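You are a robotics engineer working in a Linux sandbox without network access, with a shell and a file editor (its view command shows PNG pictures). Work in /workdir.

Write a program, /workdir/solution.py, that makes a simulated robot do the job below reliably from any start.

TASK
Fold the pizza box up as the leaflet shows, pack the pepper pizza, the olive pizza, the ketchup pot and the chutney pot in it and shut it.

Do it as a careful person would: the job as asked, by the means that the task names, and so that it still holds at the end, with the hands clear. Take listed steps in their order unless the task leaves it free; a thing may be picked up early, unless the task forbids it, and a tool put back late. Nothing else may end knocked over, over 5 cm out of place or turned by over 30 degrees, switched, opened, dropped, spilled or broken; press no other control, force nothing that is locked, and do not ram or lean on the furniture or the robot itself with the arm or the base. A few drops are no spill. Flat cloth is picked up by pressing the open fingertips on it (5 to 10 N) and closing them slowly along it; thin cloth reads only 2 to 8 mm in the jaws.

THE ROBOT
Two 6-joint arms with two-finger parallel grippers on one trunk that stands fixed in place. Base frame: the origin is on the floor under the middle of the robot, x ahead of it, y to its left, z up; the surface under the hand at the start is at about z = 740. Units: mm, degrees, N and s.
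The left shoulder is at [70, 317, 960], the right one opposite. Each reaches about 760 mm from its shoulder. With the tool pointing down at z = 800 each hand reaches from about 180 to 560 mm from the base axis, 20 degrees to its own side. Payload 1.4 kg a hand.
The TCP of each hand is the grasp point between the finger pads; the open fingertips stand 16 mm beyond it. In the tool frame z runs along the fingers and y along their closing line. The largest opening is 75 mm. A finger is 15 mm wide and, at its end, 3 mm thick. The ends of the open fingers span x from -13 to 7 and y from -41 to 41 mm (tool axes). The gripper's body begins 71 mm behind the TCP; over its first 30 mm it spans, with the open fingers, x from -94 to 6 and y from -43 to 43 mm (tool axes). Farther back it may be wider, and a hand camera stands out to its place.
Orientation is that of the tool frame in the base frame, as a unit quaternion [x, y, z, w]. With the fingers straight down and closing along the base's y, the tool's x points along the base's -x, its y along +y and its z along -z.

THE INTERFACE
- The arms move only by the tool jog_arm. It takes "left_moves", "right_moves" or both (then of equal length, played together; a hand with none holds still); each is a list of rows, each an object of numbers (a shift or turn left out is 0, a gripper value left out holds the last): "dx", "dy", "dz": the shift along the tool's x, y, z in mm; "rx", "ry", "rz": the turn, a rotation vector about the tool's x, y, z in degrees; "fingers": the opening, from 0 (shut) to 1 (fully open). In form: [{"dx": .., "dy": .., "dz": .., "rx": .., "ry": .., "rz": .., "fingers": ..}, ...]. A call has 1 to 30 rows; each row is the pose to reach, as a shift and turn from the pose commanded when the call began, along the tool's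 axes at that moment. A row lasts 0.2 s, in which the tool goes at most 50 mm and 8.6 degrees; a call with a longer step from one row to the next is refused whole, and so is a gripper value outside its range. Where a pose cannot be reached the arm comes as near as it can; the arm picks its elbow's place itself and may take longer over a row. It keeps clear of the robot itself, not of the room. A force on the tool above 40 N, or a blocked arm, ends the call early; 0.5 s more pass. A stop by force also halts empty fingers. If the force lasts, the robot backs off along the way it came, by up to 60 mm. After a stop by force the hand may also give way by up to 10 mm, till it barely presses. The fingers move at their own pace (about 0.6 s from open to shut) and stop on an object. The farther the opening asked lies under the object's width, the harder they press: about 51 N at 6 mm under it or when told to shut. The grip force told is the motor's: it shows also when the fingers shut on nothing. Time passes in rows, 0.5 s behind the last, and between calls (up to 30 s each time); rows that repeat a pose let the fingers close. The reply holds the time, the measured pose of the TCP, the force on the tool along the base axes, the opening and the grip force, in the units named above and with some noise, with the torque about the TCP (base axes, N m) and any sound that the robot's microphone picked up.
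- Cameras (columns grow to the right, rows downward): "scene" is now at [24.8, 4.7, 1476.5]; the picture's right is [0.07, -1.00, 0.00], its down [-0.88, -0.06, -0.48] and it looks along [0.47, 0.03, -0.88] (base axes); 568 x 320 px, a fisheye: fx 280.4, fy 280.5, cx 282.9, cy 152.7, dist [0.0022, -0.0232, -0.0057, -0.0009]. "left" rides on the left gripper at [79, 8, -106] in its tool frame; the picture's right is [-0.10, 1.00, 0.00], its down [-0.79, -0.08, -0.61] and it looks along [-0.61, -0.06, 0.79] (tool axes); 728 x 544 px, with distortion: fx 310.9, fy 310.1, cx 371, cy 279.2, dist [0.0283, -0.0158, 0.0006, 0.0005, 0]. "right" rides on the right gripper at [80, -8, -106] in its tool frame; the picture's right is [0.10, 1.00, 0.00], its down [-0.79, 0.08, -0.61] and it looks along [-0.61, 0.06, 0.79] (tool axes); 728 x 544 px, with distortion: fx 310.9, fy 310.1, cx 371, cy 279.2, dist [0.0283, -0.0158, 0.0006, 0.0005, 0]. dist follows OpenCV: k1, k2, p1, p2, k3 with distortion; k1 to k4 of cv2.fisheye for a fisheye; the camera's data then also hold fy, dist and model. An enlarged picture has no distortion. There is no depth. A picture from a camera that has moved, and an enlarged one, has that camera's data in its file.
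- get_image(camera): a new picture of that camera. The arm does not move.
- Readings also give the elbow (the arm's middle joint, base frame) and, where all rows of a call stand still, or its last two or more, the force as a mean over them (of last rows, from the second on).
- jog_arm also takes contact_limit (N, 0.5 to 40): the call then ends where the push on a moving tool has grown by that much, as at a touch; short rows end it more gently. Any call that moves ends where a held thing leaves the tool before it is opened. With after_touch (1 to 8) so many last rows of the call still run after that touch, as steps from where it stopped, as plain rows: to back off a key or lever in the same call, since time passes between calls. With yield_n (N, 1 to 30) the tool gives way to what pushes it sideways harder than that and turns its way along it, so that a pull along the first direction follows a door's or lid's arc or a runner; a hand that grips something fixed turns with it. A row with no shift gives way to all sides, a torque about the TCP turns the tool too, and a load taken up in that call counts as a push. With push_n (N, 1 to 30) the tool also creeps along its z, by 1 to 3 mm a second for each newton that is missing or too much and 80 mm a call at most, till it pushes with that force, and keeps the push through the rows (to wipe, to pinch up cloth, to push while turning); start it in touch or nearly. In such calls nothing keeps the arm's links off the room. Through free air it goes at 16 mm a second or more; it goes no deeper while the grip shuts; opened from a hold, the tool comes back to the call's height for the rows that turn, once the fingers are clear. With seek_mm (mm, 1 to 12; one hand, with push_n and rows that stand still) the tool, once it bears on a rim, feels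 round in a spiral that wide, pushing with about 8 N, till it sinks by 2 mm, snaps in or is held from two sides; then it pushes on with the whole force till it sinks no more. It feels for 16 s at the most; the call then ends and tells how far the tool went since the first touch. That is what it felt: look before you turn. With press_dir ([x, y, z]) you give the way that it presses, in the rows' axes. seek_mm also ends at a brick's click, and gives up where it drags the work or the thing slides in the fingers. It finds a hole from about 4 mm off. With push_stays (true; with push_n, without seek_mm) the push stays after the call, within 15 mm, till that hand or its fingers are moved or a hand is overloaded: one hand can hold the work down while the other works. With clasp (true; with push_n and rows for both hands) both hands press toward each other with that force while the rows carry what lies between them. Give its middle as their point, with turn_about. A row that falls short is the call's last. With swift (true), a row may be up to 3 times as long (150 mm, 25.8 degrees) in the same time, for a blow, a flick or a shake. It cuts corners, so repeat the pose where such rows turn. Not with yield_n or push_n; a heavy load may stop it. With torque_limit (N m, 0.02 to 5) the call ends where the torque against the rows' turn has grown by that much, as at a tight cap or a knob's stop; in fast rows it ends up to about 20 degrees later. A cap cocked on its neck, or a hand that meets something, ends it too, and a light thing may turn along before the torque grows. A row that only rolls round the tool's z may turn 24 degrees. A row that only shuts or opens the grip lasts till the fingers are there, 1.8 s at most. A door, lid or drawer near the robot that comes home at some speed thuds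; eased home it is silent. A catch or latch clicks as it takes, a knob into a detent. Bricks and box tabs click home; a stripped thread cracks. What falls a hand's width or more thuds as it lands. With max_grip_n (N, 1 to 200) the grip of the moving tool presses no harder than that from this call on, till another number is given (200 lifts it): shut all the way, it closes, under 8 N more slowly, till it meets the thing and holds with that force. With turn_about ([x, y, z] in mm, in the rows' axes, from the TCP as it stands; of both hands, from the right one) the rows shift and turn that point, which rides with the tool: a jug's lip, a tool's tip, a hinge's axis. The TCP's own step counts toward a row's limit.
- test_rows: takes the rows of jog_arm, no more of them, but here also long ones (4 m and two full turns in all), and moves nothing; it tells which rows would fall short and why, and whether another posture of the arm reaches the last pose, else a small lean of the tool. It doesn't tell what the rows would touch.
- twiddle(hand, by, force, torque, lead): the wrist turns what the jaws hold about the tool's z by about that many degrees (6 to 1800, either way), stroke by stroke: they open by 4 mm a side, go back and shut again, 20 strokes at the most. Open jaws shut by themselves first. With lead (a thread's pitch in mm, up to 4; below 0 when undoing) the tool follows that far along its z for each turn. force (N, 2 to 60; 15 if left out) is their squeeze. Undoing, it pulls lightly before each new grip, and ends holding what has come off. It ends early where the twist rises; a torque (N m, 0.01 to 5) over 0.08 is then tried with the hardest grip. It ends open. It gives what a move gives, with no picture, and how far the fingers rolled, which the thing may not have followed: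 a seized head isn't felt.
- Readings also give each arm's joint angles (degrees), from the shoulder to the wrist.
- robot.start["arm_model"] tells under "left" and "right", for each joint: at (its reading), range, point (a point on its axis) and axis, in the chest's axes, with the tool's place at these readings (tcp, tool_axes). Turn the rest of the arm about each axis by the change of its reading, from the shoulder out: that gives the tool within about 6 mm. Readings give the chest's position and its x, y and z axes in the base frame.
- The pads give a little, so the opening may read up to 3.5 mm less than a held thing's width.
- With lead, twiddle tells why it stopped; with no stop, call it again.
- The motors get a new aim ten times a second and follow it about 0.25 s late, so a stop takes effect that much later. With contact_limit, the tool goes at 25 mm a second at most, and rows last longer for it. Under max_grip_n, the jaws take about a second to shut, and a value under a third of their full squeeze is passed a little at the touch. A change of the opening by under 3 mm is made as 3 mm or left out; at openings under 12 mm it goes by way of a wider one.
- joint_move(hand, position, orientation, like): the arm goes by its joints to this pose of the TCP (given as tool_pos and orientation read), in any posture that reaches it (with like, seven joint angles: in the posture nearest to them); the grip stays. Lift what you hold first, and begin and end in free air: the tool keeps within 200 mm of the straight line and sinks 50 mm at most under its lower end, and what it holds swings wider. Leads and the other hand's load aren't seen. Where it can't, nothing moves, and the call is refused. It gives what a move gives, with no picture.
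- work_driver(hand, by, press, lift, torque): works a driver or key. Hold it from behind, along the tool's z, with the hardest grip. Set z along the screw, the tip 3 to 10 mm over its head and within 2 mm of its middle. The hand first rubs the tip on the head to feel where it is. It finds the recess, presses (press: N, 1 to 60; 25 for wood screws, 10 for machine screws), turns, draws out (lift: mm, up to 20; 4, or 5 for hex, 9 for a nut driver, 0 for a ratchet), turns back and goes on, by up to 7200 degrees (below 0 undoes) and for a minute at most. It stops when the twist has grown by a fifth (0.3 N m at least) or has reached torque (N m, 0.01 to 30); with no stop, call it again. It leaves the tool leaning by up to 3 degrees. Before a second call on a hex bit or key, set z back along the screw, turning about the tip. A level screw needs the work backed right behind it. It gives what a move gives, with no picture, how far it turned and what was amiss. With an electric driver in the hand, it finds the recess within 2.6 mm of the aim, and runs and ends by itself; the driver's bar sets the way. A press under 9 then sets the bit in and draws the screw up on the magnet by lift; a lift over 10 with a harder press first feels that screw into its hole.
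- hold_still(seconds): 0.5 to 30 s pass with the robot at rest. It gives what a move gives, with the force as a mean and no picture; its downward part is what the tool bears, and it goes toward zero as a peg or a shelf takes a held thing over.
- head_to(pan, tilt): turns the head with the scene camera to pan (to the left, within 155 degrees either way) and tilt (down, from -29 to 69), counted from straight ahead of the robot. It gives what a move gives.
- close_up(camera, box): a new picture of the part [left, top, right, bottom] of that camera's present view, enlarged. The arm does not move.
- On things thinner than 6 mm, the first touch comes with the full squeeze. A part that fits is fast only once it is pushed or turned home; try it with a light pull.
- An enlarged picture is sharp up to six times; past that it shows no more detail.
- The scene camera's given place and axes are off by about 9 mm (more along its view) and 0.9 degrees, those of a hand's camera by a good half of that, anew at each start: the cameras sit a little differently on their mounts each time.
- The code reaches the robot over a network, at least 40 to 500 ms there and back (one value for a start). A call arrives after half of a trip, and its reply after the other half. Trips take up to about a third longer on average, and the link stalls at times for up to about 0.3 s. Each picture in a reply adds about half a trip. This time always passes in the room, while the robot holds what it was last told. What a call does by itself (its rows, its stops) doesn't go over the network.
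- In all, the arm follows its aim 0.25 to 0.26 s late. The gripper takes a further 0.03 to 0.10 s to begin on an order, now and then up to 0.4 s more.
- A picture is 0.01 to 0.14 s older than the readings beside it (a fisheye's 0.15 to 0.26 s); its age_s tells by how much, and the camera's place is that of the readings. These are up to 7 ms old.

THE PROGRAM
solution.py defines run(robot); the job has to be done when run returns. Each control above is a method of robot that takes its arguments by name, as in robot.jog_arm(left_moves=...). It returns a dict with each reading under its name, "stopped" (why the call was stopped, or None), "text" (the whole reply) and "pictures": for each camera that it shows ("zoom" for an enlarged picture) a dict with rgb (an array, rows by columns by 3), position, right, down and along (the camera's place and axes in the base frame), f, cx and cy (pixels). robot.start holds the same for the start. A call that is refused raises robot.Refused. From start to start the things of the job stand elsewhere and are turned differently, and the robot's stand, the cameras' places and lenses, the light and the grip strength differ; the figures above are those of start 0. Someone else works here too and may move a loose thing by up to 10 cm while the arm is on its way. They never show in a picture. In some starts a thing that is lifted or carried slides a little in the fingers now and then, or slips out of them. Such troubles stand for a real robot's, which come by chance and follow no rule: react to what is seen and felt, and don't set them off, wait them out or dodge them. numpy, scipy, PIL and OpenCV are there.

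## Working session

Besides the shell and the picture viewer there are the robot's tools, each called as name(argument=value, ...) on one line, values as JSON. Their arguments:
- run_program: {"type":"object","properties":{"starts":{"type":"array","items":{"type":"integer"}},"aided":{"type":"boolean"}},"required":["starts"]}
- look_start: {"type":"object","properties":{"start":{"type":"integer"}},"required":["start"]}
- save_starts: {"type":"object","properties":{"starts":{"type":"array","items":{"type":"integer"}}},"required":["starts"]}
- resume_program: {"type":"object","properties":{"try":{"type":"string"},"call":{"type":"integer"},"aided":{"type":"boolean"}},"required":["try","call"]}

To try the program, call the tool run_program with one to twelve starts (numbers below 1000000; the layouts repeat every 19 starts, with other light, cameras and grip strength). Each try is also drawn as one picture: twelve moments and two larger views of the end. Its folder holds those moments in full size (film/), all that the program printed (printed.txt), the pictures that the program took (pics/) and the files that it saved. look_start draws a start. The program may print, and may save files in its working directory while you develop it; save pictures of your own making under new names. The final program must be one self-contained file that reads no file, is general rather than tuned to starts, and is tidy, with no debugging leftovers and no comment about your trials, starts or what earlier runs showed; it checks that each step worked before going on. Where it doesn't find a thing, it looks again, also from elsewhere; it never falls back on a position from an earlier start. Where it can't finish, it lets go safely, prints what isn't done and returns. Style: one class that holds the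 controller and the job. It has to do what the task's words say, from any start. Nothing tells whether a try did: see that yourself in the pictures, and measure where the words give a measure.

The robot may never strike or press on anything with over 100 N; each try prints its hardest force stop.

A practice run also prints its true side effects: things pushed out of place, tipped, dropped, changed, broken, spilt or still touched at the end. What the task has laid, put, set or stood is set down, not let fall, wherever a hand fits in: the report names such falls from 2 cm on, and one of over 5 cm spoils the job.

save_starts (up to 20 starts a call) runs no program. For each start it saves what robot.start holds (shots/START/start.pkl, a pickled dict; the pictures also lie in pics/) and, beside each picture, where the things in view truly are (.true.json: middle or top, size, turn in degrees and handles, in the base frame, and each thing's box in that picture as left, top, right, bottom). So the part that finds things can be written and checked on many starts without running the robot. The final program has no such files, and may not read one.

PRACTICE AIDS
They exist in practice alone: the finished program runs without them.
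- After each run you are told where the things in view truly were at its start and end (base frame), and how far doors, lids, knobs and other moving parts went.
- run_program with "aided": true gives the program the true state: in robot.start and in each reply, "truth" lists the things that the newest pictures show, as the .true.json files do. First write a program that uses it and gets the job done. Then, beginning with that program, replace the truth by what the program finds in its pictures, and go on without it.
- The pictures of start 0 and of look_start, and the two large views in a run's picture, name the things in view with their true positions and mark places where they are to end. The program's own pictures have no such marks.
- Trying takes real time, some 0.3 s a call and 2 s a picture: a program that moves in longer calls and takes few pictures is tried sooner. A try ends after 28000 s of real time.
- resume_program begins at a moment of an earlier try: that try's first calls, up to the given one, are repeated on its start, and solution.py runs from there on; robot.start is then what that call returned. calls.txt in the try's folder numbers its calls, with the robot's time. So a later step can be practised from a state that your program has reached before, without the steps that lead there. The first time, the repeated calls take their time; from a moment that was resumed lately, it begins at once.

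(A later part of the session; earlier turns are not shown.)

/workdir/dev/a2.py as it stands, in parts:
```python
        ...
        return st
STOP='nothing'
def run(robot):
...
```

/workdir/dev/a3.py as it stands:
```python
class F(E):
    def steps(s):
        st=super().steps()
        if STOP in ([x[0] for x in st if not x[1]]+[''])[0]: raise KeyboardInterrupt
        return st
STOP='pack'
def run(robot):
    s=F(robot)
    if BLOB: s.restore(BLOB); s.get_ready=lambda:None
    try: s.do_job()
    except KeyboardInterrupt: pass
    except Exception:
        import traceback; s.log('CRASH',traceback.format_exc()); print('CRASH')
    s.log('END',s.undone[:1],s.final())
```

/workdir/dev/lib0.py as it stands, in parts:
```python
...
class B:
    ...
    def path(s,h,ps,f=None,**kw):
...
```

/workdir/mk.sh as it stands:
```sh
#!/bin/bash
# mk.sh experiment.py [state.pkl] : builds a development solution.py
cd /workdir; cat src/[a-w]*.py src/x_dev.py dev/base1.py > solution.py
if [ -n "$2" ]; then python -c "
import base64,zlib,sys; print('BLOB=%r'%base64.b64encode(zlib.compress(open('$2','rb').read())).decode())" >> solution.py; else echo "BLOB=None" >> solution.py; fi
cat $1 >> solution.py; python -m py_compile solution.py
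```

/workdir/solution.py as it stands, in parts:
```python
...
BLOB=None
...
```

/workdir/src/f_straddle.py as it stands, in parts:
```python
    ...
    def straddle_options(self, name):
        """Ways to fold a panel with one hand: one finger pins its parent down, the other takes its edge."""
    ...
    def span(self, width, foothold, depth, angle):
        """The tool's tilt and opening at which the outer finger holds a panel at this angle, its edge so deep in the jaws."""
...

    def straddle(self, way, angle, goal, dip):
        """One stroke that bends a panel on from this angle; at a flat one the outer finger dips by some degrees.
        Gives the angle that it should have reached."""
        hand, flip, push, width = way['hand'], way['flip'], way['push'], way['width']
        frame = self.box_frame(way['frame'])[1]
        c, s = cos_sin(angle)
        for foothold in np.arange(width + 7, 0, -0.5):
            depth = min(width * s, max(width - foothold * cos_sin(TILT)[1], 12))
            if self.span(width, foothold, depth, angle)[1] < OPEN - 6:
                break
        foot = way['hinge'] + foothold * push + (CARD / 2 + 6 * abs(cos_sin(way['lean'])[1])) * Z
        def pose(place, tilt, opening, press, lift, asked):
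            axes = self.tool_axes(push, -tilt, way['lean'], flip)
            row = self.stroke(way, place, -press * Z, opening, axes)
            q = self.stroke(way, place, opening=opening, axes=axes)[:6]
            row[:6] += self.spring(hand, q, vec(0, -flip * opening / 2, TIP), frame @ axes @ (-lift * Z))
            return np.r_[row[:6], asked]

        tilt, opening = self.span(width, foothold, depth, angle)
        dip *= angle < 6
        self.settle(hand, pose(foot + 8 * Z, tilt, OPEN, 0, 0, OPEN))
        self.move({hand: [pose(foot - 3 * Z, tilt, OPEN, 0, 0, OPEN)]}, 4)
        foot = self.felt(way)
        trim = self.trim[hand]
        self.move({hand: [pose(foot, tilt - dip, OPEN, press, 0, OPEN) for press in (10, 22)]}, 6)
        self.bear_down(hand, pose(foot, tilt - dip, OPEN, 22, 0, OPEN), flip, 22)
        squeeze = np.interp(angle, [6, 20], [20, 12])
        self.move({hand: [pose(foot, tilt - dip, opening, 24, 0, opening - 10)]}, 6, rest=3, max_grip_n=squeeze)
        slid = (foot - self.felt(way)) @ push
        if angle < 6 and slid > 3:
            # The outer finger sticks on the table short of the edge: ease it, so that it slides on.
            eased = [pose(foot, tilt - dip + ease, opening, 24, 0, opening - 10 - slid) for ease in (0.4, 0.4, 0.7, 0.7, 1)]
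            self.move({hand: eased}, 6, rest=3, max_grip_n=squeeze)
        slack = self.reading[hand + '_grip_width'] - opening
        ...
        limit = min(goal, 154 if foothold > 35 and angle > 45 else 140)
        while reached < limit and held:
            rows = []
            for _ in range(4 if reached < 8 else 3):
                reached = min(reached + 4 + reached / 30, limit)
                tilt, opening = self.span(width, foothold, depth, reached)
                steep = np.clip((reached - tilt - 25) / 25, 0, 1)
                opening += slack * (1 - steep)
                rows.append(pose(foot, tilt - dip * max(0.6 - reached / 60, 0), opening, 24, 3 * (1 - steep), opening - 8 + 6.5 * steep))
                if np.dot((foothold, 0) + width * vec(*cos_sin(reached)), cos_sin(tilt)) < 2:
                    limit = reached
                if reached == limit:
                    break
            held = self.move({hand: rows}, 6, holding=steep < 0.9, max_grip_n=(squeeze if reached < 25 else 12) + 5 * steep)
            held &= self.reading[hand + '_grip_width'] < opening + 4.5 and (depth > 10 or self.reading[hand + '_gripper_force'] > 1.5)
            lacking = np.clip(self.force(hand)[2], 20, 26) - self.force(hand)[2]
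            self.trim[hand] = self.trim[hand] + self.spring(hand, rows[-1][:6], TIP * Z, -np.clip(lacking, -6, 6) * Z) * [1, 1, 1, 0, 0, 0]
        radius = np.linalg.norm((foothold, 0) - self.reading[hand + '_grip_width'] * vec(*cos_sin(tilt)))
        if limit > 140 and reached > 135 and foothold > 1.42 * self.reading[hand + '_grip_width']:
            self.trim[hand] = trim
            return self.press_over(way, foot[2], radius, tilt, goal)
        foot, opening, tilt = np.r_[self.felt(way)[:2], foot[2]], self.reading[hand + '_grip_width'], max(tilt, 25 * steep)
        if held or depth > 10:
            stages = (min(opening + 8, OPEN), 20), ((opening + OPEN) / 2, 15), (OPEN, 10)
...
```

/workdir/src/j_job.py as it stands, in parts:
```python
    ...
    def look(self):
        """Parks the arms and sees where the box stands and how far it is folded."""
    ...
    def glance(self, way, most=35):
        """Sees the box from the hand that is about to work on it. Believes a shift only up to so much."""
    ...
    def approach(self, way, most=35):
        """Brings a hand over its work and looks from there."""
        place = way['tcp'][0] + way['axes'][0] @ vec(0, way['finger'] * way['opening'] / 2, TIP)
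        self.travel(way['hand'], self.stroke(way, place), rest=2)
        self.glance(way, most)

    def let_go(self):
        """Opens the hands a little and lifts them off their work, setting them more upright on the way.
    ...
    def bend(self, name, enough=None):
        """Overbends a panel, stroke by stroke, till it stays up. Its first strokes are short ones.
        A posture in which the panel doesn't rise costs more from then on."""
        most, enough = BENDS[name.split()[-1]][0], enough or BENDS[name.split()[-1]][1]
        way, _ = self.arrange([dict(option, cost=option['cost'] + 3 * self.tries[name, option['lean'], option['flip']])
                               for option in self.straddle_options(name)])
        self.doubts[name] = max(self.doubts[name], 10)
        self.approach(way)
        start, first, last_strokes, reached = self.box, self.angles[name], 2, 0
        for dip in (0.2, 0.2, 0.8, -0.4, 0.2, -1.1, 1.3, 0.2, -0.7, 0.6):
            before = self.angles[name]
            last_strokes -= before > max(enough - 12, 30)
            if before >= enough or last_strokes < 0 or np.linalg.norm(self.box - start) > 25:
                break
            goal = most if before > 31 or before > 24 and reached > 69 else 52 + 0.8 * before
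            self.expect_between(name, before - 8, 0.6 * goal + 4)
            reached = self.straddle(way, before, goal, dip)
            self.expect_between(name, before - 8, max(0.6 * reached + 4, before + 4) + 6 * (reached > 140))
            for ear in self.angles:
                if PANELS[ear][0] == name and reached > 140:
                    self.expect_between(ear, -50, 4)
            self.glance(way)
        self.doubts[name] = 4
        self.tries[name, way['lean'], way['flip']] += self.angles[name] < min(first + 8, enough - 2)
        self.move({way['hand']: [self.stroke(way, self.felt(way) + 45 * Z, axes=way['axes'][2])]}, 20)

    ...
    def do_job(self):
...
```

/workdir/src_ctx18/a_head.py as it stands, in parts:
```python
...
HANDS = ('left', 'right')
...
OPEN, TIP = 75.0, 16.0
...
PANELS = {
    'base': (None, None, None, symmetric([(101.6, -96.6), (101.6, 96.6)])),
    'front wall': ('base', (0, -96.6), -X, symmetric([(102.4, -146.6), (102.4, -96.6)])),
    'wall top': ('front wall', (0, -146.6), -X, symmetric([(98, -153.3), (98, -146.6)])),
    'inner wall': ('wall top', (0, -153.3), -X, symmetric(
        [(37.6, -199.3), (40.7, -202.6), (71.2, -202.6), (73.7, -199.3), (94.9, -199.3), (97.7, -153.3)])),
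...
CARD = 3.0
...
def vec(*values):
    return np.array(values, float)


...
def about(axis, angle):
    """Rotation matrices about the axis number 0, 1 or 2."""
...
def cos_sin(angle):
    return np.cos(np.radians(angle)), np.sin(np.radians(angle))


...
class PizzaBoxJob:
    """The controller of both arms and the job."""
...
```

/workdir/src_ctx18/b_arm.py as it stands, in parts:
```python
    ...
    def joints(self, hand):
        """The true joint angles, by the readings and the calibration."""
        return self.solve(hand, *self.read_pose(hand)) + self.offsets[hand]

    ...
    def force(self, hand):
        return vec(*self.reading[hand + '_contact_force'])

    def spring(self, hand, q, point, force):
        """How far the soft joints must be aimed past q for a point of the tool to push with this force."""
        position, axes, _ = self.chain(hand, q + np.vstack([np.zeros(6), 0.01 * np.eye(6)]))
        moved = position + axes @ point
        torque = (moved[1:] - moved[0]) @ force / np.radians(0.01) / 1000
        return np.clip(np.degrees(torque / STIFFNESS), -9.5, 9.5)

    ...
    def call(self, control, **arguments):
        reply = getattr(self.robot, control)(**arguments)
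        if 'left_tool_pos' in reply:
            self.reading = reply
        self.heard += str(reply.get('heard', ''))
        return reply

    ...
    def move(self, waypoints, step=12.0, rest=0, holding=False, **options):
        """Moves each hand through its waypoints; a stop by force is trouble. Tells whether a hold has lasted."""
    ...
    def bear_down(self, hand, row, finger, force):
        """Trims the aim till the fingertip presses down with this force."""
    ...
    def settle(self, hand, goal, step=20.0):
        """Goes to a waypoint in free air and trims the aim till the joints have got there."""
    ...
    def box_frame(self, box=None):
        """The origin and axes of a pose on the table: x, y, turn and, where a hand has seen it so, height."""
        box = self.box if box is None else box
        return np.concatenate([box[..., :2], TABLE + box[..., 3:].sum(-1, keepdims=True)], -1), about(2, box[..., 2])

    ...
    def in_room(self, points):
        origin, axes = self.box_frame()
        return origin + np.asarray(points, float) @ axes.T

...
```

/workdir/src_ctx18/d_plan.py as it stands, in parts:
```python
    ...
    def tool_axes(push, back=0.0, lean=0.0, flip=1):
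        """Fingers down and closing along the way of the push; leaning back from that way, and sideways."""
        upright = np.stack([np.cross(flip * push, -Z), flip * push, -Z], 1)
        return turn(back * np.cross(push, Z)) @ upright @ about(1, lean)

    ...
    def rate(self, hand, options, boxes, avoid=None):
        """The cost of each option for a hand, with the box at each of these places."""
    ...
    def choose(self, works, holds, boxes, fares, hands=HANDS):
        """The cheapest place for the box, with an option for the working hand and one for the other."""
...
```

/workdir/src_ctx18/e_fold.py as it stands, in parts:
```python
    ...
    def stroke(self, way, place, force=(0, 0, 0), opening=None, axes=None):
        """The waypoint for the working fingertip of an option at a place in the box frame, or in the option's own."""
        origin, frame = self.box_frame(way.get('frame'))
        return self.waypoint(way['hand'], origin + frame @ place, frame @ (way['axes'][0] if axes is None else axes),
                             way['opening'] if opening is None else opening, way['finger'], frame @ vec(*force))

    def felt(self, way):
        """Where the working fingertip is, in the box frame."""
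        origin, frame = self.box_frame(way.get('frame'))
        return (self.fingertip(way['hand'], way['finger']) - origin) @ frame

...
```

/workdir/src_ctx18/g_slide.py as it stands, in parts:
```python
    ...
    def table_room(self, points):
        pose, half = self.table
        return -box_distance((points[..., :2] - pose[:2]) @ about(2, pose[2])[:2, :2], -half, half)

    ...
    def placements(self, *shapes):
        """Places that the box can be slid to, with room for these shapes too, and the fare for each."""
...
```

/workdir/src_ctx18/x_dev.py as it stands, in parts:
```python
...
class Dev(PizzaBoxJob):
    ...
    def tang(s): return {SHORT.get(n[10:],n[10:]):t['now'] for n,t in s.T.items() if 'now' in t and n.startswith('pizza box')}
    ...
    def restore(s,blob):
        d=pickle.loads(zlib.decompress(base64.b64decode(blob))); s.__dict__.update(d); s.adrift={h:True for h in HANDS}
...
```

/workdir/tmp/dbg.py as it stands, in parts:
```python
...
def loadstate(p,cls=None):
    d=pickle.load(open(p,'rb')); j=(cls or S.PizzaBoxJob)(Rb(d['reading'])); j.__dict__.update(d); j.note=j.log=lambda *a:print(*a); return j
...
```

```bash
cd /workdir && grep -E "plan|LOOKED|slide fold" runs/092_start49/log.txt | sed -E 's/RS=.*box/box/; s/SEEN.*(RW[0-9]+).*/\1/' | cut -c1-150; tmp/g 092_start49 684 790 "straddle|fit" 130 | head -50
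```

```text
[687 1251s] LOOKED fold the left wing box[354.  44. 159.] SEEN FW90 WT84 IW96 F58 RS90 RFE90 RBE87 LS90 LFE90 LBE87 LW97
[687 1251s] slide fold the right wing [491.2 -23.7 136.6] box [361.8  44.4 159.2] cpu 6
[704 1288s] plan fold the right wing r{'lean': 13, 'flip': -1}  box [493.5 -25.2 137.1] cpu 10
[813 1430s] LOOKED fold the right wing box[478. -13. 135.] RW7
[813 1430s] plan fold the right wing r{'lean': 13, 'flip': -1}  box [486.4 -12.5 135. ] cpu 22
[926 1573s] LOOKED fold the right wing box[471.  -5. 134.] RW8
[926 1573s] slide fold the right wing [471.4 -19.7 145.3] box [478.9  -4.4 134.2] cpu 33
[941 1606s] plan fold the right wing r{'lean': 13, 'flip': -1}  box [472.5 -20.6 145.1] cpu 39
[1065 1763s] LOOKED fold the right wing box[460.  -7. 143.] RW7
[1065 1763s] plan fold the right wing r{'lean': 13, 'flip': -1}  box [468.1  -6.  142.8] cpu 51
[1163 1899s] LOOKED fold the right wing box[456.   2. 142.] RW9
[1163 1899s] slide fold the right wing [458.3   1.6 148.6] box [463.6   2.6 142.1] cpu 64
[1179 1934s] plan fold the right wing r{'lean': 13, 'flip': -1}  box [460.1   1.4 148.8] cpu 71
[1301 2089s] LOOKED fold the right wing box[441.  13. 146.] RW8
[1301 2089s] slide fold the right wing [474.1 -13.8 141.2] box [448.4  13.5 146.5] cpu 83
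[1316 2122s] plan fold the right wing r{'lean': 13, 'flip': -1}  box [476.1 -15.1 141.8] cpu 90
[1427 2270s] LOOKED fold the right wing box[466.  -2. 139.] RW7
[1427 2270s] slide fold the right wing [477.3  -7.9 146.8] box [473.3  -1.8 139.6] cpu 103
[1444 2305s] plan fold the right wing r{'lean': 0, 'flip': -1}  box [479.4  -7.1 147.1] cpu 108
[1572 2455s] LOOKED fold the right wing box[456.   0. 145.] RW5
685 fit 84 scene 11.0 [-0.5 0.3 0 -0 ] {} {} 84
690 fit 87 left 11.0 [-1.9 0.1 -0.5 -0.2] {} {} 74
702 fit 88 scene 11.0 [-0.9 0.4 -0 -0 ] {} {} 82
707 fit 91 right 11.0 [-3.8 0.8 0.3 -1 ] {'RW': -1} {} 78
710 straddle:22 r [70.4 218.8 4.6] F [-1 -1.2 16 ] w 74.6 g 0.0 box[486 -26 137]
711 straddle:25 r [73.3 216.2 1.9] F [-3.9 -1.2 25.3] w 74.4 g 0.2 box[486 -26 137]
712 straddle:28 r [77.1 217.2 1.5] F [2.3 -4.1 25.8] w 66.5 g 14.4 box[484 -25 137]
713 straddle:33 r [78.5 217.3 1.4] F [3.1 1.6 26.7] w 64.8 g 15.9 box[484 -25 137]
714 straddle:49 r [79.3 217.3 2.1] F [2.5 4.6 21.7] w 55.7 g 0.2 box[484 -25 136]
715 straddle:63 r [78.6 214.9 25 ] F [-0.8 -1.8 -3.5] w 74.9 g 0.1 box[484 -25 136]
716 fit 92 right 11.0 [-2.9 4.2 1.2 0 ] {'RW': 1} {} 78
723 straddle:22 r [69.2 221.5 6.5] F [-1.2 0.7 7.3] w 74.9 g 0.1 box[484 -25 136]
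724 straddle:25 r [72 217.7 2.8] F [-2.8 3.4 16.4] w 74.6 g 0.1 box[484 -25 136]
726 straddle:28 r [77 218.4 1.7] F [0 3.8 23.1] w 65.5 g 13.2 box[483 -24 136]
727 straddle:33 r [80.9 218.9 2 ] F [1.6 -0.1 21.7] w 61.0 g 14.5 RW=2 box[483 -24 136]
728 straddle:49 r [82.4 218.6 2.4] F [1.3 7.4 16.8] w 52.1 g 0.0 RW=0 box[483 -24 136]
729 straddle:63 r [82 219.2 30.3] F [-0.4 -0.9 -3.2] w 74.9 g 0.0 box[484 -23 136]
730 fit 93 right 11.0 [-3.7 4.6 1.3 -0.2] {'RW': 3} {} 78
734 straddle:22 r [69 220.1 6 ] F [-1 0.7 12.1] w 74.9 g 0.1 box[484 -23 136]
735 straddle:25 r [71.7 216.7 3.4] F [-4.3 -2.3 23.5] w 74.4 g 0.1 box[484 -23 136]
736 straddle:28 r [79.9 217.9 2 ] F [-0.4 -2.5 22.9] w 62.6 g 9.4 box[482 -22 136]
737 straddle:33 r [83.4 218.4 1.8] F [2.9 2.8 24.6] w 58.6 g 15.6 box[482 -22 136]
738 straddle:49 r [83.8 218 2.7] F [3.2 0.9 14.9] w 48.7 g 0.1 box[483 -22 136]
739 straddle:63 r [81.4 216.3 27.3] F [-1.5 -5.3 -3.1] w 74.6 g 0.1 box[484 -22 136]
740 fit 94 right 11.0 [-3.3 4.7 0.8 -0.2] {'RW': 4} {} 79
747 straddle:22 r [70.7 219.9 5.4] F [-0.3 0.2 7.5] w 74.4 g 0.0 box[484 -22 136]
748 straddle:25 r [73.2 217 2.4] F [-0.5 3.3 17.1] w 74.4 g 0.1 box[484 -22 136]
750 straddle:28 r [74.4 217.3 1.6] F [1 3.4 24.6] w 67.0 g 14.7 box[483 -21 136]
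751 straddle:33 r [77.9 217.8 1.6] F [2.4 -2.6 23.5] w 63.4 g 14.8 RW=2 box[483 -21 136]
752 straddle:49 r [79.9 217.6 2.6] F [1 -0 19.6] w 53.8 g 0.0 RW=0 box[483 -21 136]
753 straddle:63 r [81 216.4 27.7] F [-0 -0.3 -4.5] w 74.9 g 0.0 box[484 -20 136]
754 fit 95 right 11.0 [-2.1 5.8 0.7 0.1] {'RW': 4} {} 76
759 straddle:22 r [70.7 220.4 5.7] F [-0 0.9 12.5] w 74.9 g 0.1 box[484 -20 136]
760 straddle:25 r [73.2 216.8 2.4] F [-4.5 4.3 21.3] w 74.4 g 0.1 box[485 -20 136]
761 straddle:28 r [78.3 217.6 2 ] F [1.1 0.5 23.5] w 64.6 g 14.2 box[483 -19 135]
762 straddle:33 r [82.8 218.5 1.9] F [4.5 -2.2 23.3] w 59.5 g 13.7 box[483 -19 135]
763 straddle:49 r [84.4 218.6 2.7] F [3.9 5.4 16.2] w 49.7 g 0.1 box[483 -18 135]
764 straddle:63 r [82.8 217.8 28.1] F [-1 -5.9 -3.1] w 74.9 g 0.1 box[483 -18 135]
765 fit 96 right 11.0 [-3.2 4.2 1.4 -0.6] {'RW': 5} {} 77
769 straddle:22 r [68.8 219.9 5.8] F [-1 0 14.1] w 74.9 g 0.0 box[483 -18 135]
770 straddle:25 r [70.8 218 2.2] F [-0.7 5 21.8] w 74.9 g 0.0 box[483 -18 135]
771 straddle:28 r [74 217.9 2.1] F [1.9 -0.8 22.6] w 67.2 g 13.8 box[482 -18 135]
772 straddle:33 r [77.3 218.3 2.1] F [4.5 0.4 22.7] w 63.4 g 15.5 RW=2 box[482 -18 135]
773 straddle:49 r [78.4 218.5 2.6] F [3.1 1.7 18.1] w 53.3 g 0.1 RW=0 box[482 -18 135]
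774 straddle:63 r [76.5 217.5 26.8] F [-1.8 0.4 -3.1] w 74.9 g 0.0 box[483 -17 135]
775 fit 97 right 11.0 [-3.8 4.4 1.3 -1.3] {'RW': 6} {} 79
778 straddle:22 r [69.2 219.5 5.7] F [0.5 -0.4 15.2] w 74.9 g 0.1 box[483 -17 135]
779 straddle:25 r [71.9 216.7 2.4] F [-2.5 -3.6 22.9] w 74.4 g 0.2 box[483 -17 135]
780 straddle:28 r [74.7 217.1 2.2] F [-0.2 -0.5 22.4] w 67.9 g 8.1 box[481 -17 135]
781 straddle:49 r [76 217.4 2.4] F [1.8 4.2 18.5] w 58.3 g 0.2 box[481 -16 135]
```

```bash
cd /workdir && ls runs/092_start49/film | head -20; cat > tmp/q7.py <<'E'
import sys,glob; sys.path.insert(0,'/workdir/tmp')
from dbg import *
j=loadstate(sorted(glob.glob('runs/092_start49/state_813*'))[0])
print(j.box,j.table,{k:v for k,v in j.tries.items()})
for p in [(72,218,0),(97,218,0),(142,218,0),(148,218,0),(142,200,0),(142,300,0),(-97,300,0),(0,0,0)]: print(p,j.in_room([p]).round(),j.table_room(j.in_room([p])).round())
print(j.offsets, j.obstacles.keys())
P=j.placements(); O=j.straddle_options('right wing'); print(len(P[0]))
for h in HANDS:
    c=j.rate(h,O,P[0])+P[1][:,None]
    for i,o in enumerate(O):
        if np.isfinite(c[:,i].min()): print(h,o['lean'],o['flip'],o['hinge'][1],round(c[:,i].min(),1),P[0][c[:,i].argmin()].round(), np.isfinite(c[:,i]).sum())
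print([(o['lean'],o['flip'],o['hinge'][1],round(o['cost'],1)) for o in O])
E
python tmp/q7.py; python tmp/recv.py 480 'runs/092_start49/rec_0707*' 2>&1 | tail -1; cat tmp/recv.py | head -20
```

```text
00_0s.png
01_60s.png
02_135s.png
03_223s.png
04_364s.png
05_573s.png
06_888s.png
07_1096s.png
08_1348s.png
09_1657s.png
10_2046s.png
11_2456s.png
[486.37 -12.46 135.01] (array([ 687.55,  -25.11, -134.5 ]), array([900., 396.])) {'fold the left side': 1, 'fold the right side': 2, 'turn in the left front ear': 2, 'turn in the right front ear': 1, 'lock the front wall': 1, 'turn in the left back ear': 1, 'turn in the right back ear': 1, 'fold the flap': 1, 'fold the left wing': 1, ('right wing', 13, -1): np.int64(0), 'fold the right wing': 1}
(72, 218, 0) [[ 281. -116.  740.]] [170.]
(97, 218, 0) [[264. -98. 740.]] [145.]
(142, 218, 0) [[232. -66. 740.]] [100.]
(148, 218, 0) [[228. -62. 740.]] [94.]
(142, 200, 0) [[245. -54. 740.]] [100.]
(142, 300, 0) [[ 174. -124.  740.]] [99.]
(-97, 300, 0) [[ 343. -293.  740.]] [338.]
(0, 0, 0) [[486. -12. 740.]] [244.]
{'left': array([-1.4 , -0.24,  0.75, -1.8 , -2.33, -1.15]), 'right': array([ 0.81,  0.58, -1.  , -0.93,  2.12, -0.86]), 'scene': array([ 0., -0.,  0.,  0.,  0.,  0.])} dict_keys(['leaflet', 1, 2])
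562
right 13 -1 220.0 2.8 [486. -12. 135.] 8
[(-26, 1, np.float64(220.0), np.float64(1.3)), (-26, -1, np.float64(220.0), 1.1), (-13, 1, np.float64(220.0), 0.3), (-13, -1, np.float64(220.0), 0.3), (0, 1, np.float64(220.0), 0.0), (0, -1, np.float64(220.0), 0.0), (13, 1, np.float64(220.0), 0.3), (13, -1, np.float64(220.0), 0.3), (-26, 1, np.float64(252.0), 1.1), (-26, -1, np.float64(252.0), 1.1), (-13, 1, np.float64(252.0), 0.3), (-13, -1, np.float64(252.0), 0.3), (0, 1, np.float64(252.0), 0.0), (0, -1, np.float64(252.0), 0.0), (13, -1, np.float64(252.0), 0.3), (-26, 1, np.float64(284.0), 1.1), (-26, -1, np.float64(284.0), 1.1), (-13, 1, np.float64(284.0), np.float64(1.2)), (-13, -1, np.float64(284.0), 0.3), (0, -1, np.float64(284.0), 0.0), (13, -1, np.float64(284.0), 0.3)]
IndexError: list index out of range
import sys,pickle,cv2,numpy as np,glob
ims=[]
for a in sys.argv[2:]:
    f=glob.glob('/workdir/runs/'+a)[0]
    im=cv2.imread(f) if f.endswith('png') else cv2.imdecode(pickle.load(open(f,'rb'))['png'],1)[...,::-1]
    h=int(sys.argv[1]); ims.append(cv2.resize(im,(int(im.shape[1]*h/im.shape[0]),h),interpolation=cv2.INTER_AREA))
cv2.imwrite('/workdir/tmp/t.png',np.hstack(ims))
```

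```bash
cd /workdir && ls runs/092_start49 | grep rec_ | head -12 | tr '\n' ' '; f=$(ls runs/092_start49 | grep rec_ | sed -n 9p); python tmp/recv.py 520 "092_start49/$f" '092_start49/film/09*'; grep -l "fold the right wing" runs/0[89]*_start{11,30,68,87}/log.txt 2>/dev/null | while read f; do echo $f; grep -E "plan.*right wing" $f | cut -c1-140; done
```

```text
rec_0685_084.pkl rec_0687_085.pkl rec_0687_086.pkl rec_0690_087.pkl rec_0702_088.pkl rec_0704_089.pkl rec_0704_090.pkl rec_0707_091.pkl rec_0716_092.pkl rec_0730_093.pkl rec_0740_094.pkl rec_0754_095.pkl runs/085_start68/log.txt
[706 1339s] plan fold the right wing 1.86 r{'lean': 13, 'flip': -1}  box [482.2 -21.2 138.2] cpu 127
[830 1507s] plan fold the right wing 1.28 r{'lean': 13, 'flip': -1}  box [484.9 -11.5 137.7] cpu 136
```

View /workdir/tmp/t.png

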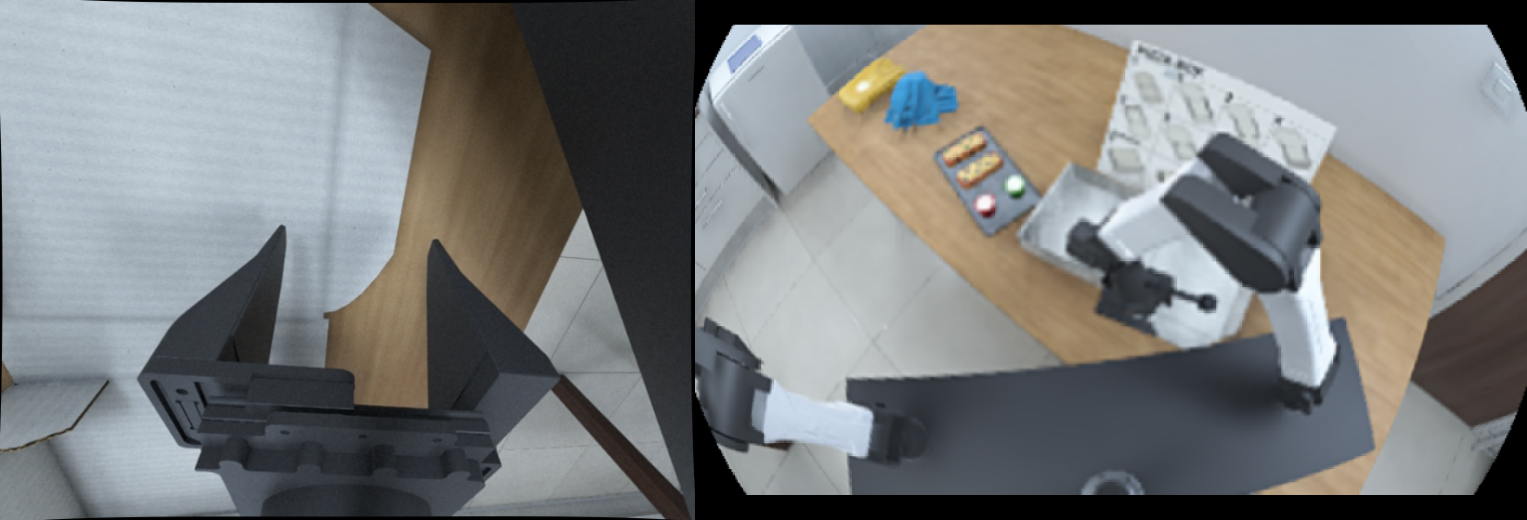

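```bash
cd /workdir && sed -n 40,100p src/a_head.py | cut -c1-260; cat >> tmp/q7.py <<'E'
o=[o for o in O if o['lean']==13 and o['flip']==-1][0]; print(o['axes'][1].round(2)); print(np.round(PANELS['right wing'][3],1).tolist())
E
python tmp/q7.py | tail -4; sed -n '/^PANELS/,/^}/p' src/a_head.py | cut -c1-220
```

```text
def mirrored(outline):
    return [(-x, y) for x, y in outline[::-1]]


def symmetric(half):
    return half + mirrored(half)


# The blank. Each panel: its parent, a point on its crease, the axis it folds about, its outline.
PANELS = {
    'base': (None, None, None, symmetric([(101.6, -96.6), (101.6, 96.6)])),
    'front wall': ('base', (0, -96.6), -X, symmetric([(102.4, -146.6), (102.4, -96.6)])),
    'wall top': ('front wall', (0, -146.6), -X, symmetric([(98, -153.3), (98, -146.6)])),
    'inner wall': ('wall top', (0, -153.3), -X, symmetric(
        [(37.6, -199.3), (40.7, -202.6), (71.2, -202.6), (73.7, -199.3), (94.9, -199.3), (97.7, -153.3)])),
    'back wall': ('base', (0, 96.6), X, symmetric([(101.5, 96.6), (101.5, 146.7)])),
    'lid': ('back wall', (0, 146.7), X, symmetric([(97.1, 146.7), (97.1, 329.5)])),
    'flap': ('lid', (0, 329.5), X, symmetric([(92, 329.5), (80.3, 371.4)])),
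}
SIDES = {'right': 1, 'left': -1}
for _side, _sign in SIDES.items():
    _flip = list if _sign > 0 else mirrored
    PANELS.update({
        f'{_side} side': ('base', (_sign * 101.6, 0), -_sign * Y, _flip(
            [(101.6, -93.1), (151.5, -93.1), (151.5, 93.1), (101.6, 93.1)])),
        f'{_side} front ear': (f'{_side} side', (0, -93.1), -X, _flip(
            [(104.8, -93.1), (104.8, -151.8), (138.3, -151.8), (148.8, -133), (148.8, -93.1)])),
        f'{_side} back ear': (f'{_side} side', (0, 93.1), X, _flip(
            [(105, 93.1), (149.2, 93.1), (149.2, 130), (139.3, 149.5), (105, 149.5)])),
        f'{_side} wing': ('lid', (_sign * 97.1, 0), -_sign * Y, _flip(
            [(97.1, 153), (104.8, 154.2), (112.9, 159.3), (122, 168.8), (131.2, 182), (139.3, 198.3),
             (139.3, 306), (97.1, 322.8)])),
    })
SLOT = [(37.2, -92), (74.5, -92), (74.5, -87), (37.2, -87)]
CARD = 3.0
# How far each kind of panel is overbent, the angle at which it should then rest, and the least that will do.
BENDS = {'side': (157, 90, 86), 'flap': (116, 54, 42), 'wing': (170, 94, 92)}
# The angles that the front wall holds once its tabs are in their slots.
LOCKED = {'front wall': 90, 'wall top': 84, 'inner wall': 96, 'left front ear': 90, 'right front ear': 90, 'left side': 90, 'right side': 90}
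# The steepest tilt of a hand that stands on the card.
TILT = 38.0
# What goes into the box, and where; the tray that it comes on.
PLACES = {'pepper pizza': (-24, 42), 'olive pizza': (-24, -30), 'ketchup pot': (59, 42), 'chutney pot': (59, -30)}
SIZES = {'pizza': (114, 52, 22), 'pot': (46, 46, 32), 'tray': (150, 300, 14)}
FLOOR = 4.0
# The least force by which a thing is held: a pizza keeps a dent from 7 N on.
GRIPS = {'pizza': 3.2, 'pot': 6.0}
TRIES = 7
HEAD_POSES = (-8, 62), (-14, 60), (-30, 58), (12, 58), (-8, 62)
# The least likeness by which a pizza or a pot is known in a picture.
LIKENESS = 0.3
LEANS = range(-30, 31, 10)
# The room that the folded box takes with its lid laid back.
OPEN_BOX = np.array([[-104.0, -99, 0], [104, 360, 53]])
# The steps in x, y and turn by which slides of the box are planned.
LATTICE = np.array([20, 20, 7.5])
# What has to lie on the table.
BORNE = np.array([[-50, -50, 0], [50, -50, 0], [-50, 100, 0], [50, 100, 0], [0, 300, 0.0]])


[[ 0.    1.    0.  ]
 [ 0.97  0.    0.22]
 [ 0.22  0.   -0.97]]
[[97.1, 153.0], [104.8, 154.2], [112.9, 159.3], [122.0, 168.8], [131.2, 182.0], [139.3, 198.3], [139.3, 306.0], [97.1, 322.8]]
PANELS = {
    'base': (None, None, None, symmetric([(101.6, -96.6), (101.6, 96.6)])),
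    'front wall': ('base', (0, -96.6), -X, symmetric([(102.4, -146.6), (102.4, -96.6)])),
    'wall top': ('front wall', (0, -146.6), -X, symmetric([(98, -153.3), (98, -146.6)])),
    'inner wall': ('wall top', (0, -153.3), -X, symmetric(
        [(37.6, -199.3), (40.7, -202.6), (71.2, -202.6), (73.7, -199.3), (94.9, -199.3), (97.7, -153.3)])),
    'back wall': ('base', (0, 96.6), X, symmetric([(101.5, 96.6), (101.5, 146.7)])),
    'lid': ('back wall', (0, 146.7), X, symmetric([(97.1, 146.7), (97.1, 329.5)])),
    'flap': ('lid', (0, 329.5), X, symmetric([(92, 329.5), (80.3, 371.4)])),
}
```

```bash
cd /workdir && cat > dev/b1.py <<'E'
class F(E):
    def trial(s,way,name,dip=.2,twist=0,press=24,inward=0,shift=0,lean=None,squeeze=20,lift=3,pics=False,step=4,under=8):
        hand,flip,push,width=way['hand'],way['flip'],way['push'],way['width']; lean=way['lean'] if lean is None else lean
        frame=s.box_frame(way['frame'])[1]; foothold=26.5; depth=0
        foot=way['hinge']+shift*Y+foothold*push+(CARD/2+6*abs(cos_sin(lean)[1]))*Z
        def pose(place,tilt,opening,press,lift,asked,inw=0):
            axes=about(2,twist)@s.tool_axes(push,-tilt,lean,flip)
            row=s.stroke(way,place,-press*Z+inw*push,opening,axes); q=s.stroke(way,place,opening=opening,axes=axes)[:6]
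            row[:6]+=s.spring(hand,q,vec(0,-flip*opening/2,TIP),frame@axes@(-lift*Z)); return np.r_[row[:6],asked]
        out=[]
        def rep(t):
            a,b=s.felt(way),s.felt(dict(way,finger=-flip)); out.append(f"{t}:{a[0]:.0f},{a[2]:.1f}/{b[0]:.0f},{b[2]:.1f} F{s.force(hand)[2]:.0f} g{s.reading[hand+'_gripper_force']:.0f} R{s.tang().get('right wing',-9):.0f}")
        def pic():
            if pics: s.call('close_up',camera=hand,box=[330,150,530,350]); s.call('close_up',camera=hand,box=[220,110,520,410])
        tilt,opening=s.span(width,foothold,depth,0)
        s.settle(hand,pose(foot+8*Z,tilt,OPEN,0,0,OPEN)); s.move({hand:[pose(foot-3*Z,tilt,OPEN,0,0,OPEN)]},4); rep('t')
        foot=s.felt(way); trim=s.trim[hand]
        s.move({hand:[pose(foot,tilt-dip,OPEN,p,0,OPEN) for p in (10,press-2)]},6); s.bear_down(hand,pose(foot,tilt-dip,OPEN,press-2,0,OPEN),flip,press-2); rep('p')
        s.move({hand:[pose(foot,tilt-dip,opening,press,0,opening-10,inward)]},6,rest=3,max_grip_n=squeeze); rep('s'); pic()
        slack=s.reading[hand+'_grip_width']-opening
        for part in ([[4],[8],[12],[16]] if pics else [np.arange(step,17,step)]):
            rows=[]
            for reached in part:
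                tilt,opening=s.span(width,foothold,depth,reached); opening+=slack
                rows.append(pose(foot,tilt-dip*max(.6-reached/60,0),opening,press,lift,opening-under,inward))
            s.move({hand:rows},6,max_grip_n=squeeze); rep('u'); pic()
        foot=np.r_[s.felt(way)[:2],foot[2]]; opening=s.reading[hand+'_grip_width']
        s.move({hand:[pose(foot,1,opening,15,0,opening),pose(foot,1,opening+6,10,0,opening+6)]},6,max_grip_n=200); s.trim[hand]=trim
        s.move({hand:[pose(foot+h*Z,0,w,0,0,w) for h,w in ((8,opening+6),(25,OPEN))]},14,rest=2)
        print(name,' | '.join(out),file=s.res,flush=True); s.glance(way)
    def work(s):
        s.res=open('res.txt','w'); s.look(); s.undone=['x']; way,_=PizzaBoxJob.choose(s,s.straddle_options('right wing'),None,s.box[None],np.zeros(1))[2:]
        s.approach(way); print(way['lean'],way['flip'],s.joints('right'),file=s.res)
        for k in TR:
            try: s.trial(way,str(k),**k)
            except Trouble as t: print(k,t,file=s.res); s.let_go(); s.approach(way)
TR=[dict(pics=True),dict(twist=5),dict(twist=-5),dict(press=31),dict(inward=6),dict(dip=-1.5),dict(dip=2),dict(shift=15),dict(lean=7),dict(squeeze=11),dict(squeeze=30,under=14),dict(lift=0),dict(lift=8),dict(step=2),dict()]
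def run(robot):
    s=F(robot); s.restore(BLOB); s.get_ready=lambda:None
    try: s.do_job()
    except Exception:
        import traceback; print(traceback.format_exc())
E
./mk.sh dev/b1.py runs/092_start49/state_813*.pkl
```

```text
(no output)
```

resume_program(try="092_start49", call=704, aided=true)

```text
start 49: the program ran to its end; ended at 1493 s after 178 calls; force stops 0; side effects: none; picture: runs/093_start49/film.png
truly, at the start (base frame, mm): pizza box middle [323.0, -77.0, 741.0], turned 136.0 degrees; pepper pizza middle [721.0, 257.0, 755.0], turned -62.0 degrees; pizza box inside top [321.0, -78.0, 743.0], turned 136.0 degrees; olive pizza middle [647.0, 214.0, 755.0], turned -58.0 degrees; ketchup pot middle [534.0, 192.0, 760.0], turned -60.0 degrees; chutney pot middle [573.0, 126.0, 760.0], turned -60.0 degrees; pizza box right side middle [232.0, 11.0, 741.0], turned to 0.0 degrees (shut 90.0, open 0.0); pizza box right back ear middle [147.0, -76.0, 741.0], turned to 0.0 degrees (shut 90.0, open 0.0); pizza box back wall middle [238.0, -165.0, 741.0], turned to -0.0 degrees (shut 90.0, open 0.0); pizza box right front ear middle [317.0, 99.0, 741.0], turned to -0.0 degrees (shut 90.0, open 0.0); pizza box front wall middle [407.0, 10.0, 741.0], turned to -0.0 degrees (shut 90.0, open 0.0); pizza box wall top middle [427.0, 31.0, 741.0], turned to -0.0 degrees (shut 90.0, open 0.0); pizza box left side middle [414.0, -165.0, 741.0], turned to 0.0 degrees (shut 90.0, open 0.0); pizza box inner wall middle [447.0, 51.0, 741.0], turned to 0.0 degrees (shut 90.0, open 0.0); pizza box left back ear middle [329.0, -252.0, 741.0], turned to 0.0 degrees (shut 90.0, open 0.0); pizza box left front ear middle [499.0, -77.0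, 741.0], turned to -0.0 degrees (shut 90.0, open 0.0)
truly, at the end (base frame, mm): pizza box middle [472.0, -14.0, 742.0], turned 134.0 degrees; pepper pizza middle [721.0, 257.0, 755.0], turned -62.0 degrees; olive pizza middle [647.0, 214.0, 755.0], turned -58.0 degrees; ketchup pot middle [534.0, 192.0, 760.0], turned -60.0 degrees; chutney pot middle [573.0, 126.0, 760.0], turned -60.0 degrees; pizza box right lid wing middle [217.0, -96.0, 742.0], turned to 0.1 degrees (shut 90.0, open 0.0); pizza box lid middle [299.0, -178.0, 741.0], turned to 0.0 degrees (shut 90.0, open 0.0); pizza box back wall middle [384.0, -98.0, 742.0], turned to -0.0 degrees (shut 90.0, open 0.0); pizza box lid flap middle [225.0, -248.0, 759.0], turned to 57.4 degrees (shut 90.0, open 0.0); pizza box left lid wing middle [362.0, -249.0, 761.0], turned to 97.3 degrees (shut 90.0, open 0.0); pizza box right side middle [402.0, 60.0, 767.0], turned to 89.4 degrees (shut 90.0, open 0.0); pizza box left back ear middle [454.0, -133.0, 767.0], turned to 86.1 degrees (shut 90.0, open 0.0); pizza box left side middle [542.0, -88.0, 767.0], turned to 89.1 degrees (shut 90.0, open 0.0); pizza box inner wall middle [537.0, 48.0, 768.0], turned to 98.3 degrees (shut 90.0, open 0.0); pizza box wall top middle [540.0, 51.0, 792.0], turned to 80.8 degrees (shut 90.0, open 0.0); pizza box left front ear middle [590.0, -2.0, 767.0], turned to 89.6 degrees (shut 90.0, open 0.0)
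truly, parts that move: pizza box right side turns from 90 (shut) to 0 (open) degrees: 0 at the start, 0 to 89.4 on the way, 89.4 at the end; pizza box right back ear turns from 90 (shut) to 0 (open) degrees: 0 at the start, 0 to 85.7 on the way, 85.6 at the end; pizza box back wall turns from 90 (shut) to 0 (open) degrees: -0 at the start, -0.1 to 0.1 on the way, -0 at the end; pizza box right front ear turns from 90 (shut) to 0 (open) degrees: -0 at the start, -0 to 89.6 on the way, 89.6 at the end; pizza box front wall turns from 90 (shut) to 0 (open) degrees: -0 at the start, -0 to -0 on the way, -0 at the end; pizza box wall top turns from 90 (shut) to 0 (open) degrees: -0 at the start, -0 to 80.8 on the way, 80.8 at the end; pizza box left side turns from 90 (shut) to 0 (open) degrees: 0 at the start, 0 to 89.1 on the way, 89.1 at the end; pizza box inner wall turns from 90 (shut) to 0 (open) degrees: 0 at the start, 0 to 98.3 on the way, 98.3 at the end
Not done: x
```

```bash
cd /workdir; cat runs/093_start49/res.txt | cut -c1-260; ls runs/093_start49/pics | tail -50 | tr '\n' ' ' | cut -c1-900
```

```text
13 -1 [ 43.9  32.8 102.9  57.2  90.3  -3.4]
{'pics': True} t:70,7.5/145,4.0 F6 g0 R0 | p:74,3.8/148,2.4 F22 g0 R0 | s:77,3.5/144,2.5 F22 g14 R0 | u:79,3.6/143,5.3 F20 g12 R4 | u:82,3.8/143,8.3 F16 g10 R8 | u:82,3.9/142,10.8 F19 g9 R10 | u:82,4.2/140,13.2 F18 g0 R0
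{'twist': 5} t:70,5.9/144,2.2 F14 g0 R0 | p:72,2.7/146,1.1 F24 g0 R0 | s:77,2.2/143,0.9 F24 g11 R0 | u:77,2.8/134,10.4 F21 g0 R1
{'twist': -5} t:70,6.6/145,2.9 F12 g0 R1 | p:73,3.5/147,1.6 F20 g0 R1 | s:77,3.0/143,1.6 F20 g12 R1 | u:81,3.6/137,11.9 F16 g0 R0
{'press': 31} t:70,5.2/145,2.4 F14 g0 R0 | p:73,2.7/148,1.3 F28 g0 R0 | s:75,2.4/143,1.2 F29 g15 R0 | u:76,2.9/139,12.0 F26 g14 R14
{'inward': 6} t:70,6.6/145,3.2 F10 g0 R0 | p:73,3.4/148,1.9 F20 g0 R0 | s:75,3.3/140,1.5 F21 g15 R0 | u:73,3.7/130,10.4 F17 g0 R0
{'dip': -1.5} t:71,6.5/145,3.0 F17 g0 R0 | p:72,3.9/147,2.6 F22 g0 R0 | s:74,3.9/141,2.7 F22 g15 R0 | u:76,4.1/135,11.8 F18 g0 R0
{'dip': 2} t:70,6.4/145,2.8 F13 g0 R0 | p:73,4.8/147,1.5 F23 g0 R0 | s:83,3.9/143,1.8 F22 g7 R0 | u:86,4.3/135,11.6 F12 g0 R0
{'shift': 15} t:71,5.5/146,2.3 F15 g0 R0 | p:74,3.0/148,1.4 F25 g0 R0 | s:78,2.7/143,1.3 F26 g12 R0 | u:79,3.4/135,10.8 F21 g0 R0
{'lean': 7} t:70,5.8/145,2.2 F8 g0 R0 | p:73,3.1/147,1.5 F20 g0 R0 | s:76,2.3/142,1.0 F24 g14 R0 | u:78,3.2/137,11.6 F17 g0 R0
{'squeeze': 11} t:70,7.4/145,3.8 F10 g0 R0 | p:73,4.0/147,2.1 F21 g0 R0 | s:75,3.6/143,2.1 F21 g7 R0 | u:76,4.3/136,12.1 F16 g0 R0
{'squeeze': 30, 'under': 14} t:70,6.7/145,2.9 F16 g0 R0 | p:72,3.7/147,2.0 F23 g0 R0 | s:80,3.5/142,2.2 F24 g14 R0 | u:90,4.4/138,12.6 F17 g11 R15
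{'lift': 0} t:71,6.3/146,2.7 F16 g0 R0 | p:74,4.0/148,2.2 F25 g0 R0 | s:79,3.5/144,2.0 F26 g11 R0 | u:78,3.7/140,11.9 F23 g14 R13
{'lift': 8} t:70,7.0/145,3.4 F17 g0 R0 | p:73,4.2/147,2.5 F25 g0 R0 | s:78,3.9/143,2.5 F28 g12 R0 | u:81,5.2/137,13.4 F16 g0 R0
{'step': 2} t:71,5.6/146,2.3 F14 g0 R0 | p:74,3.0/149,1.4 F24 g0 R0 | s:79,2.9/143,1.4 F22 g12 R0 | u:83,3.7/138,11.8 F17 g0 R0
{} t:71,5.9/145,2.8 F14 g0 R0 | p:74,3.8/148,1.9 F24 g0 R0 | s:79,3.3/144,1.8 F26 g12 R0 | u:80,4.0/137,11.8 F19 g0 R0
778_zoom.json 778_zoom.png 779_zoom.json 779_zoom.png 781_zoom.json 781_zoom.png 782_zoom.json 782_zoom.png 784_zoom.json 784_zoom.png 785_zoom.json 785_zoom.png 787_zoom.json 787_zoom.png 788_zoom.json 788_zoom.png 790_zoom.json 790_zoom.png 791_zoom.json 791_zoom.png 794_right.json 794_right.png 805_right.json 805_right.png 816_right.json 816_right.png 826_right.json 826_right.png 839_right.json 839_right.png 849_right.json 849_right.png 860_right.json 860_right.png 870_right.json 870_right.png 884_right.json 884_right.png 894_right.json 894_right.png 904_right.json 904_right.png 913_right.json 913_right.png 923_right.json 923_right.png 933_right.json 933_right.png 942_right.json 942_right.png 
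```

```bash
cd /workdir && cp src_ctx18/f_straddle.py src/f_straddle.py && python - <<'E'
def sub(a,b):
    global s
    assert s.count(a)==1,a; s=s.replace(a,b)
p='src/f_straddle.py'; s=open(p).read()
sub("def straddle(self, way, angle, goal, dip):","def straddle(self, way, angle, goal, dip, firmer):")
sub("""        Gives the angle that it should have reached.""","""        The inner finger presses so many newtons firmer than usual. Gives the angle that it should have reached.""")
sub("row = self.stroke(way, place, -press * Z, opening, axes)","row = self.stroke(way, place, -(press + firmer * press / 24) * Z, opening, axes)")
sub("OPEN, 22, 0, OPEN), flip, 22)","OPEN, 22, 0, OPEN), flip, 22 + firmer)")
sub("""                rows.append(pose(foot, tilt - dip * max(0.6 - reached / 60, 0), opening, 24, 3 * (1 - steep), opening - 8 + 6.5 * steep))
""","""                asked = opening - 8 + 6.5 * steep - firmer / 2 * (reached < 25)
                rows.append(pose(foot, tilt - dip * max(0.6 - reached / 60, 0), opening, 24, (3 - firmer / 3) * (1 - steep), asked))
""")
sub("np.clip(self.force(hand)[2], 20, 26) -","np.clip(self.force(hand)[2], 20 + firmer, 26 + firmer / 2) -")
open(p,'w').write(s)
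p='src/j_job.py'; s=open(p).read()
sub("        for dip in (0.2, 0.2, 0.8, -0.4, 0.2, -1.1, 1.3, 0.2, -0.7, 0.6):","        for dip, firmer in zip((0.2, 0.2, 0.8, 0.2, -0.4, 0.2, 1.3, 0.2, 0.8, 0.2), (0, 4, 6, 6, 6, 0, 6, 7, 7, 7)):")
sub("self.straddle(way, before, goal, dip)","self.straddle(way, before, goal, dip, firmer * (before < 12))")
sub("+= self.angles[name] < min(first + 8, enough - 2)","+= int(self.angles[name] < np.clip(first + 4, 12, enough - 2))")
open(p,'w').write(s)
E
sed "s/^STOP='nothing'/STOP='pack'/" dev/a2.py > dev/a3.py && ./mk.sh dev/a3.py runs/091_start49/state_684_fold_the_left_wing.pkl
```

```text
(no output)
```

resume_program(try="091_start49", call=684, aided=true)

```text
start 49: the program ran to its end; ended at 1689 s after 300 calls; force stops 0; side effects: none; picture: runs/094_start49/film.png
truly, at the start (base frame, mm): pizza box middle [323.0, -77.0, 741.0], turned 136.0 degrees; pepper pizza middle [721.0, 257.0, 755.0], turned -62.0 degrees; pizza box inside top [321.0, -78.0, 743.0], turned 136.0 degrees; olive pizza middle [647.0, 214.0, 755.0], turned -58.0 degrees; ketchup pot middle [534.0, 192.0, 760.0], turned -60.0 degrees; chutney pot middle [573.0, 126.0, 760.0], turned -60.0 degrees; pizza box right side middle [232.0, 11.0, 741.0], turned to 0.0 degrees (shut 90.0, open 0.0); pizza box right back ear middle [147.0, -76.0, 741.0], turned to 0.0 degrees (shut 90.0, open 0.0); pizza box back wall middle [238.0, -165.0, 741.0], turned to -0.0 degrees (shut 90.0, open 0.0); pizza box right front ear middle [317.0, 99.0, 741.0], turned to -0.0 degrees (shut 90.0, open 0.0); pizza box front wall middle [407.0, 10.0, 741.0], turned to -0.0 degrees (shut 90.0, open 0.0); pizza box wall top middle [427.0,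 31.0, 741.0], turned to -0.0 degrees (shut 90.0, open 0.0); pizza box left side middle [414.0, -165.0, 741.0], turned to 0.0 degrees (shut 90.0, open 0.0); pizza box inner wall middle [447.0, 51.0, 741.0], turned to 0.0 degrees (shut 90.0, open 0.0); pizza box left back ear middle [329.0, -252.0, 741.0], turned to 0.0 degrees (shut 90.0, open 0.0); pizza box left front ear middle [499.0, -77.0, 741.0], turned to -0.0 degrees (shut 90.0, open 0.0)
truly, at the end (base frame, mm): pizza box middle [350.0, 95.0, 742.0], turned -179.0 degrees; pepper pizza middle [721.0, 258.0, 755.0], turned -62.0 degrees; pizza box inside top [350.0, 93.0, 743.0], turned -179.0 degrees; olive pizza middle [647.0, 214.0, 755.0], turned -58.0 degrees; ketchup pot middle [534.0, 192.0, 760.0], turned -60.0 degrees; chutney pot middle [573.0, 126.0, 760.0], turned -60.0 degrees; pizza box lid flap middle [353.0, -246.0, 759.0], turned to 57.3 degrees (shut 90.0, open 0.0); pizza box right front ear middle [277.0, 188.0, 767.0], turned to 89.6 degrees (shut 90.0, open 0.0)
truly, parts that move: pizza box right side turns from 90 (shut) to 0 (open) degrees: 0 at the start, 0 to 89.5 on the way, 89.4 at the end; pizza box right back ear turns from 90 (shut) to 0 (open) degrees: 0 at the start, 0 to 85.7 on the way, 85.6 at the end; pizza box back wall turns from 90 (shut) to 0 (open) degrees: -0 at the start, -0.4 to 0.1 on the way, -0 at the end; pizza box right front ear turns from 90 (shut) to 0 (open) degrees: -0 at the start, -0 to 89.6 on the way, 89.6 at the end; pizza box front wall turns from 90 (shut) to 0 (open) degrees: -0 at the start, -0 to 89.5 on the way, 89.5 at the end; pizza box wall top turns from 90 (shut) to 0 (open) degrees: -0 at the start, -0 to 80.8 on the way, 80.8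 at the end; pizza box left side turns from 90 (shut) to 0 (open) degrees: 0 at the start, 0 to 89.1 on the way, 89 at the end; pizza box inner wall turns from 90 (shut) to 0 (open) degrees: 0 at the start, 0 to 98.3 on the way, 98.3 at the end
```

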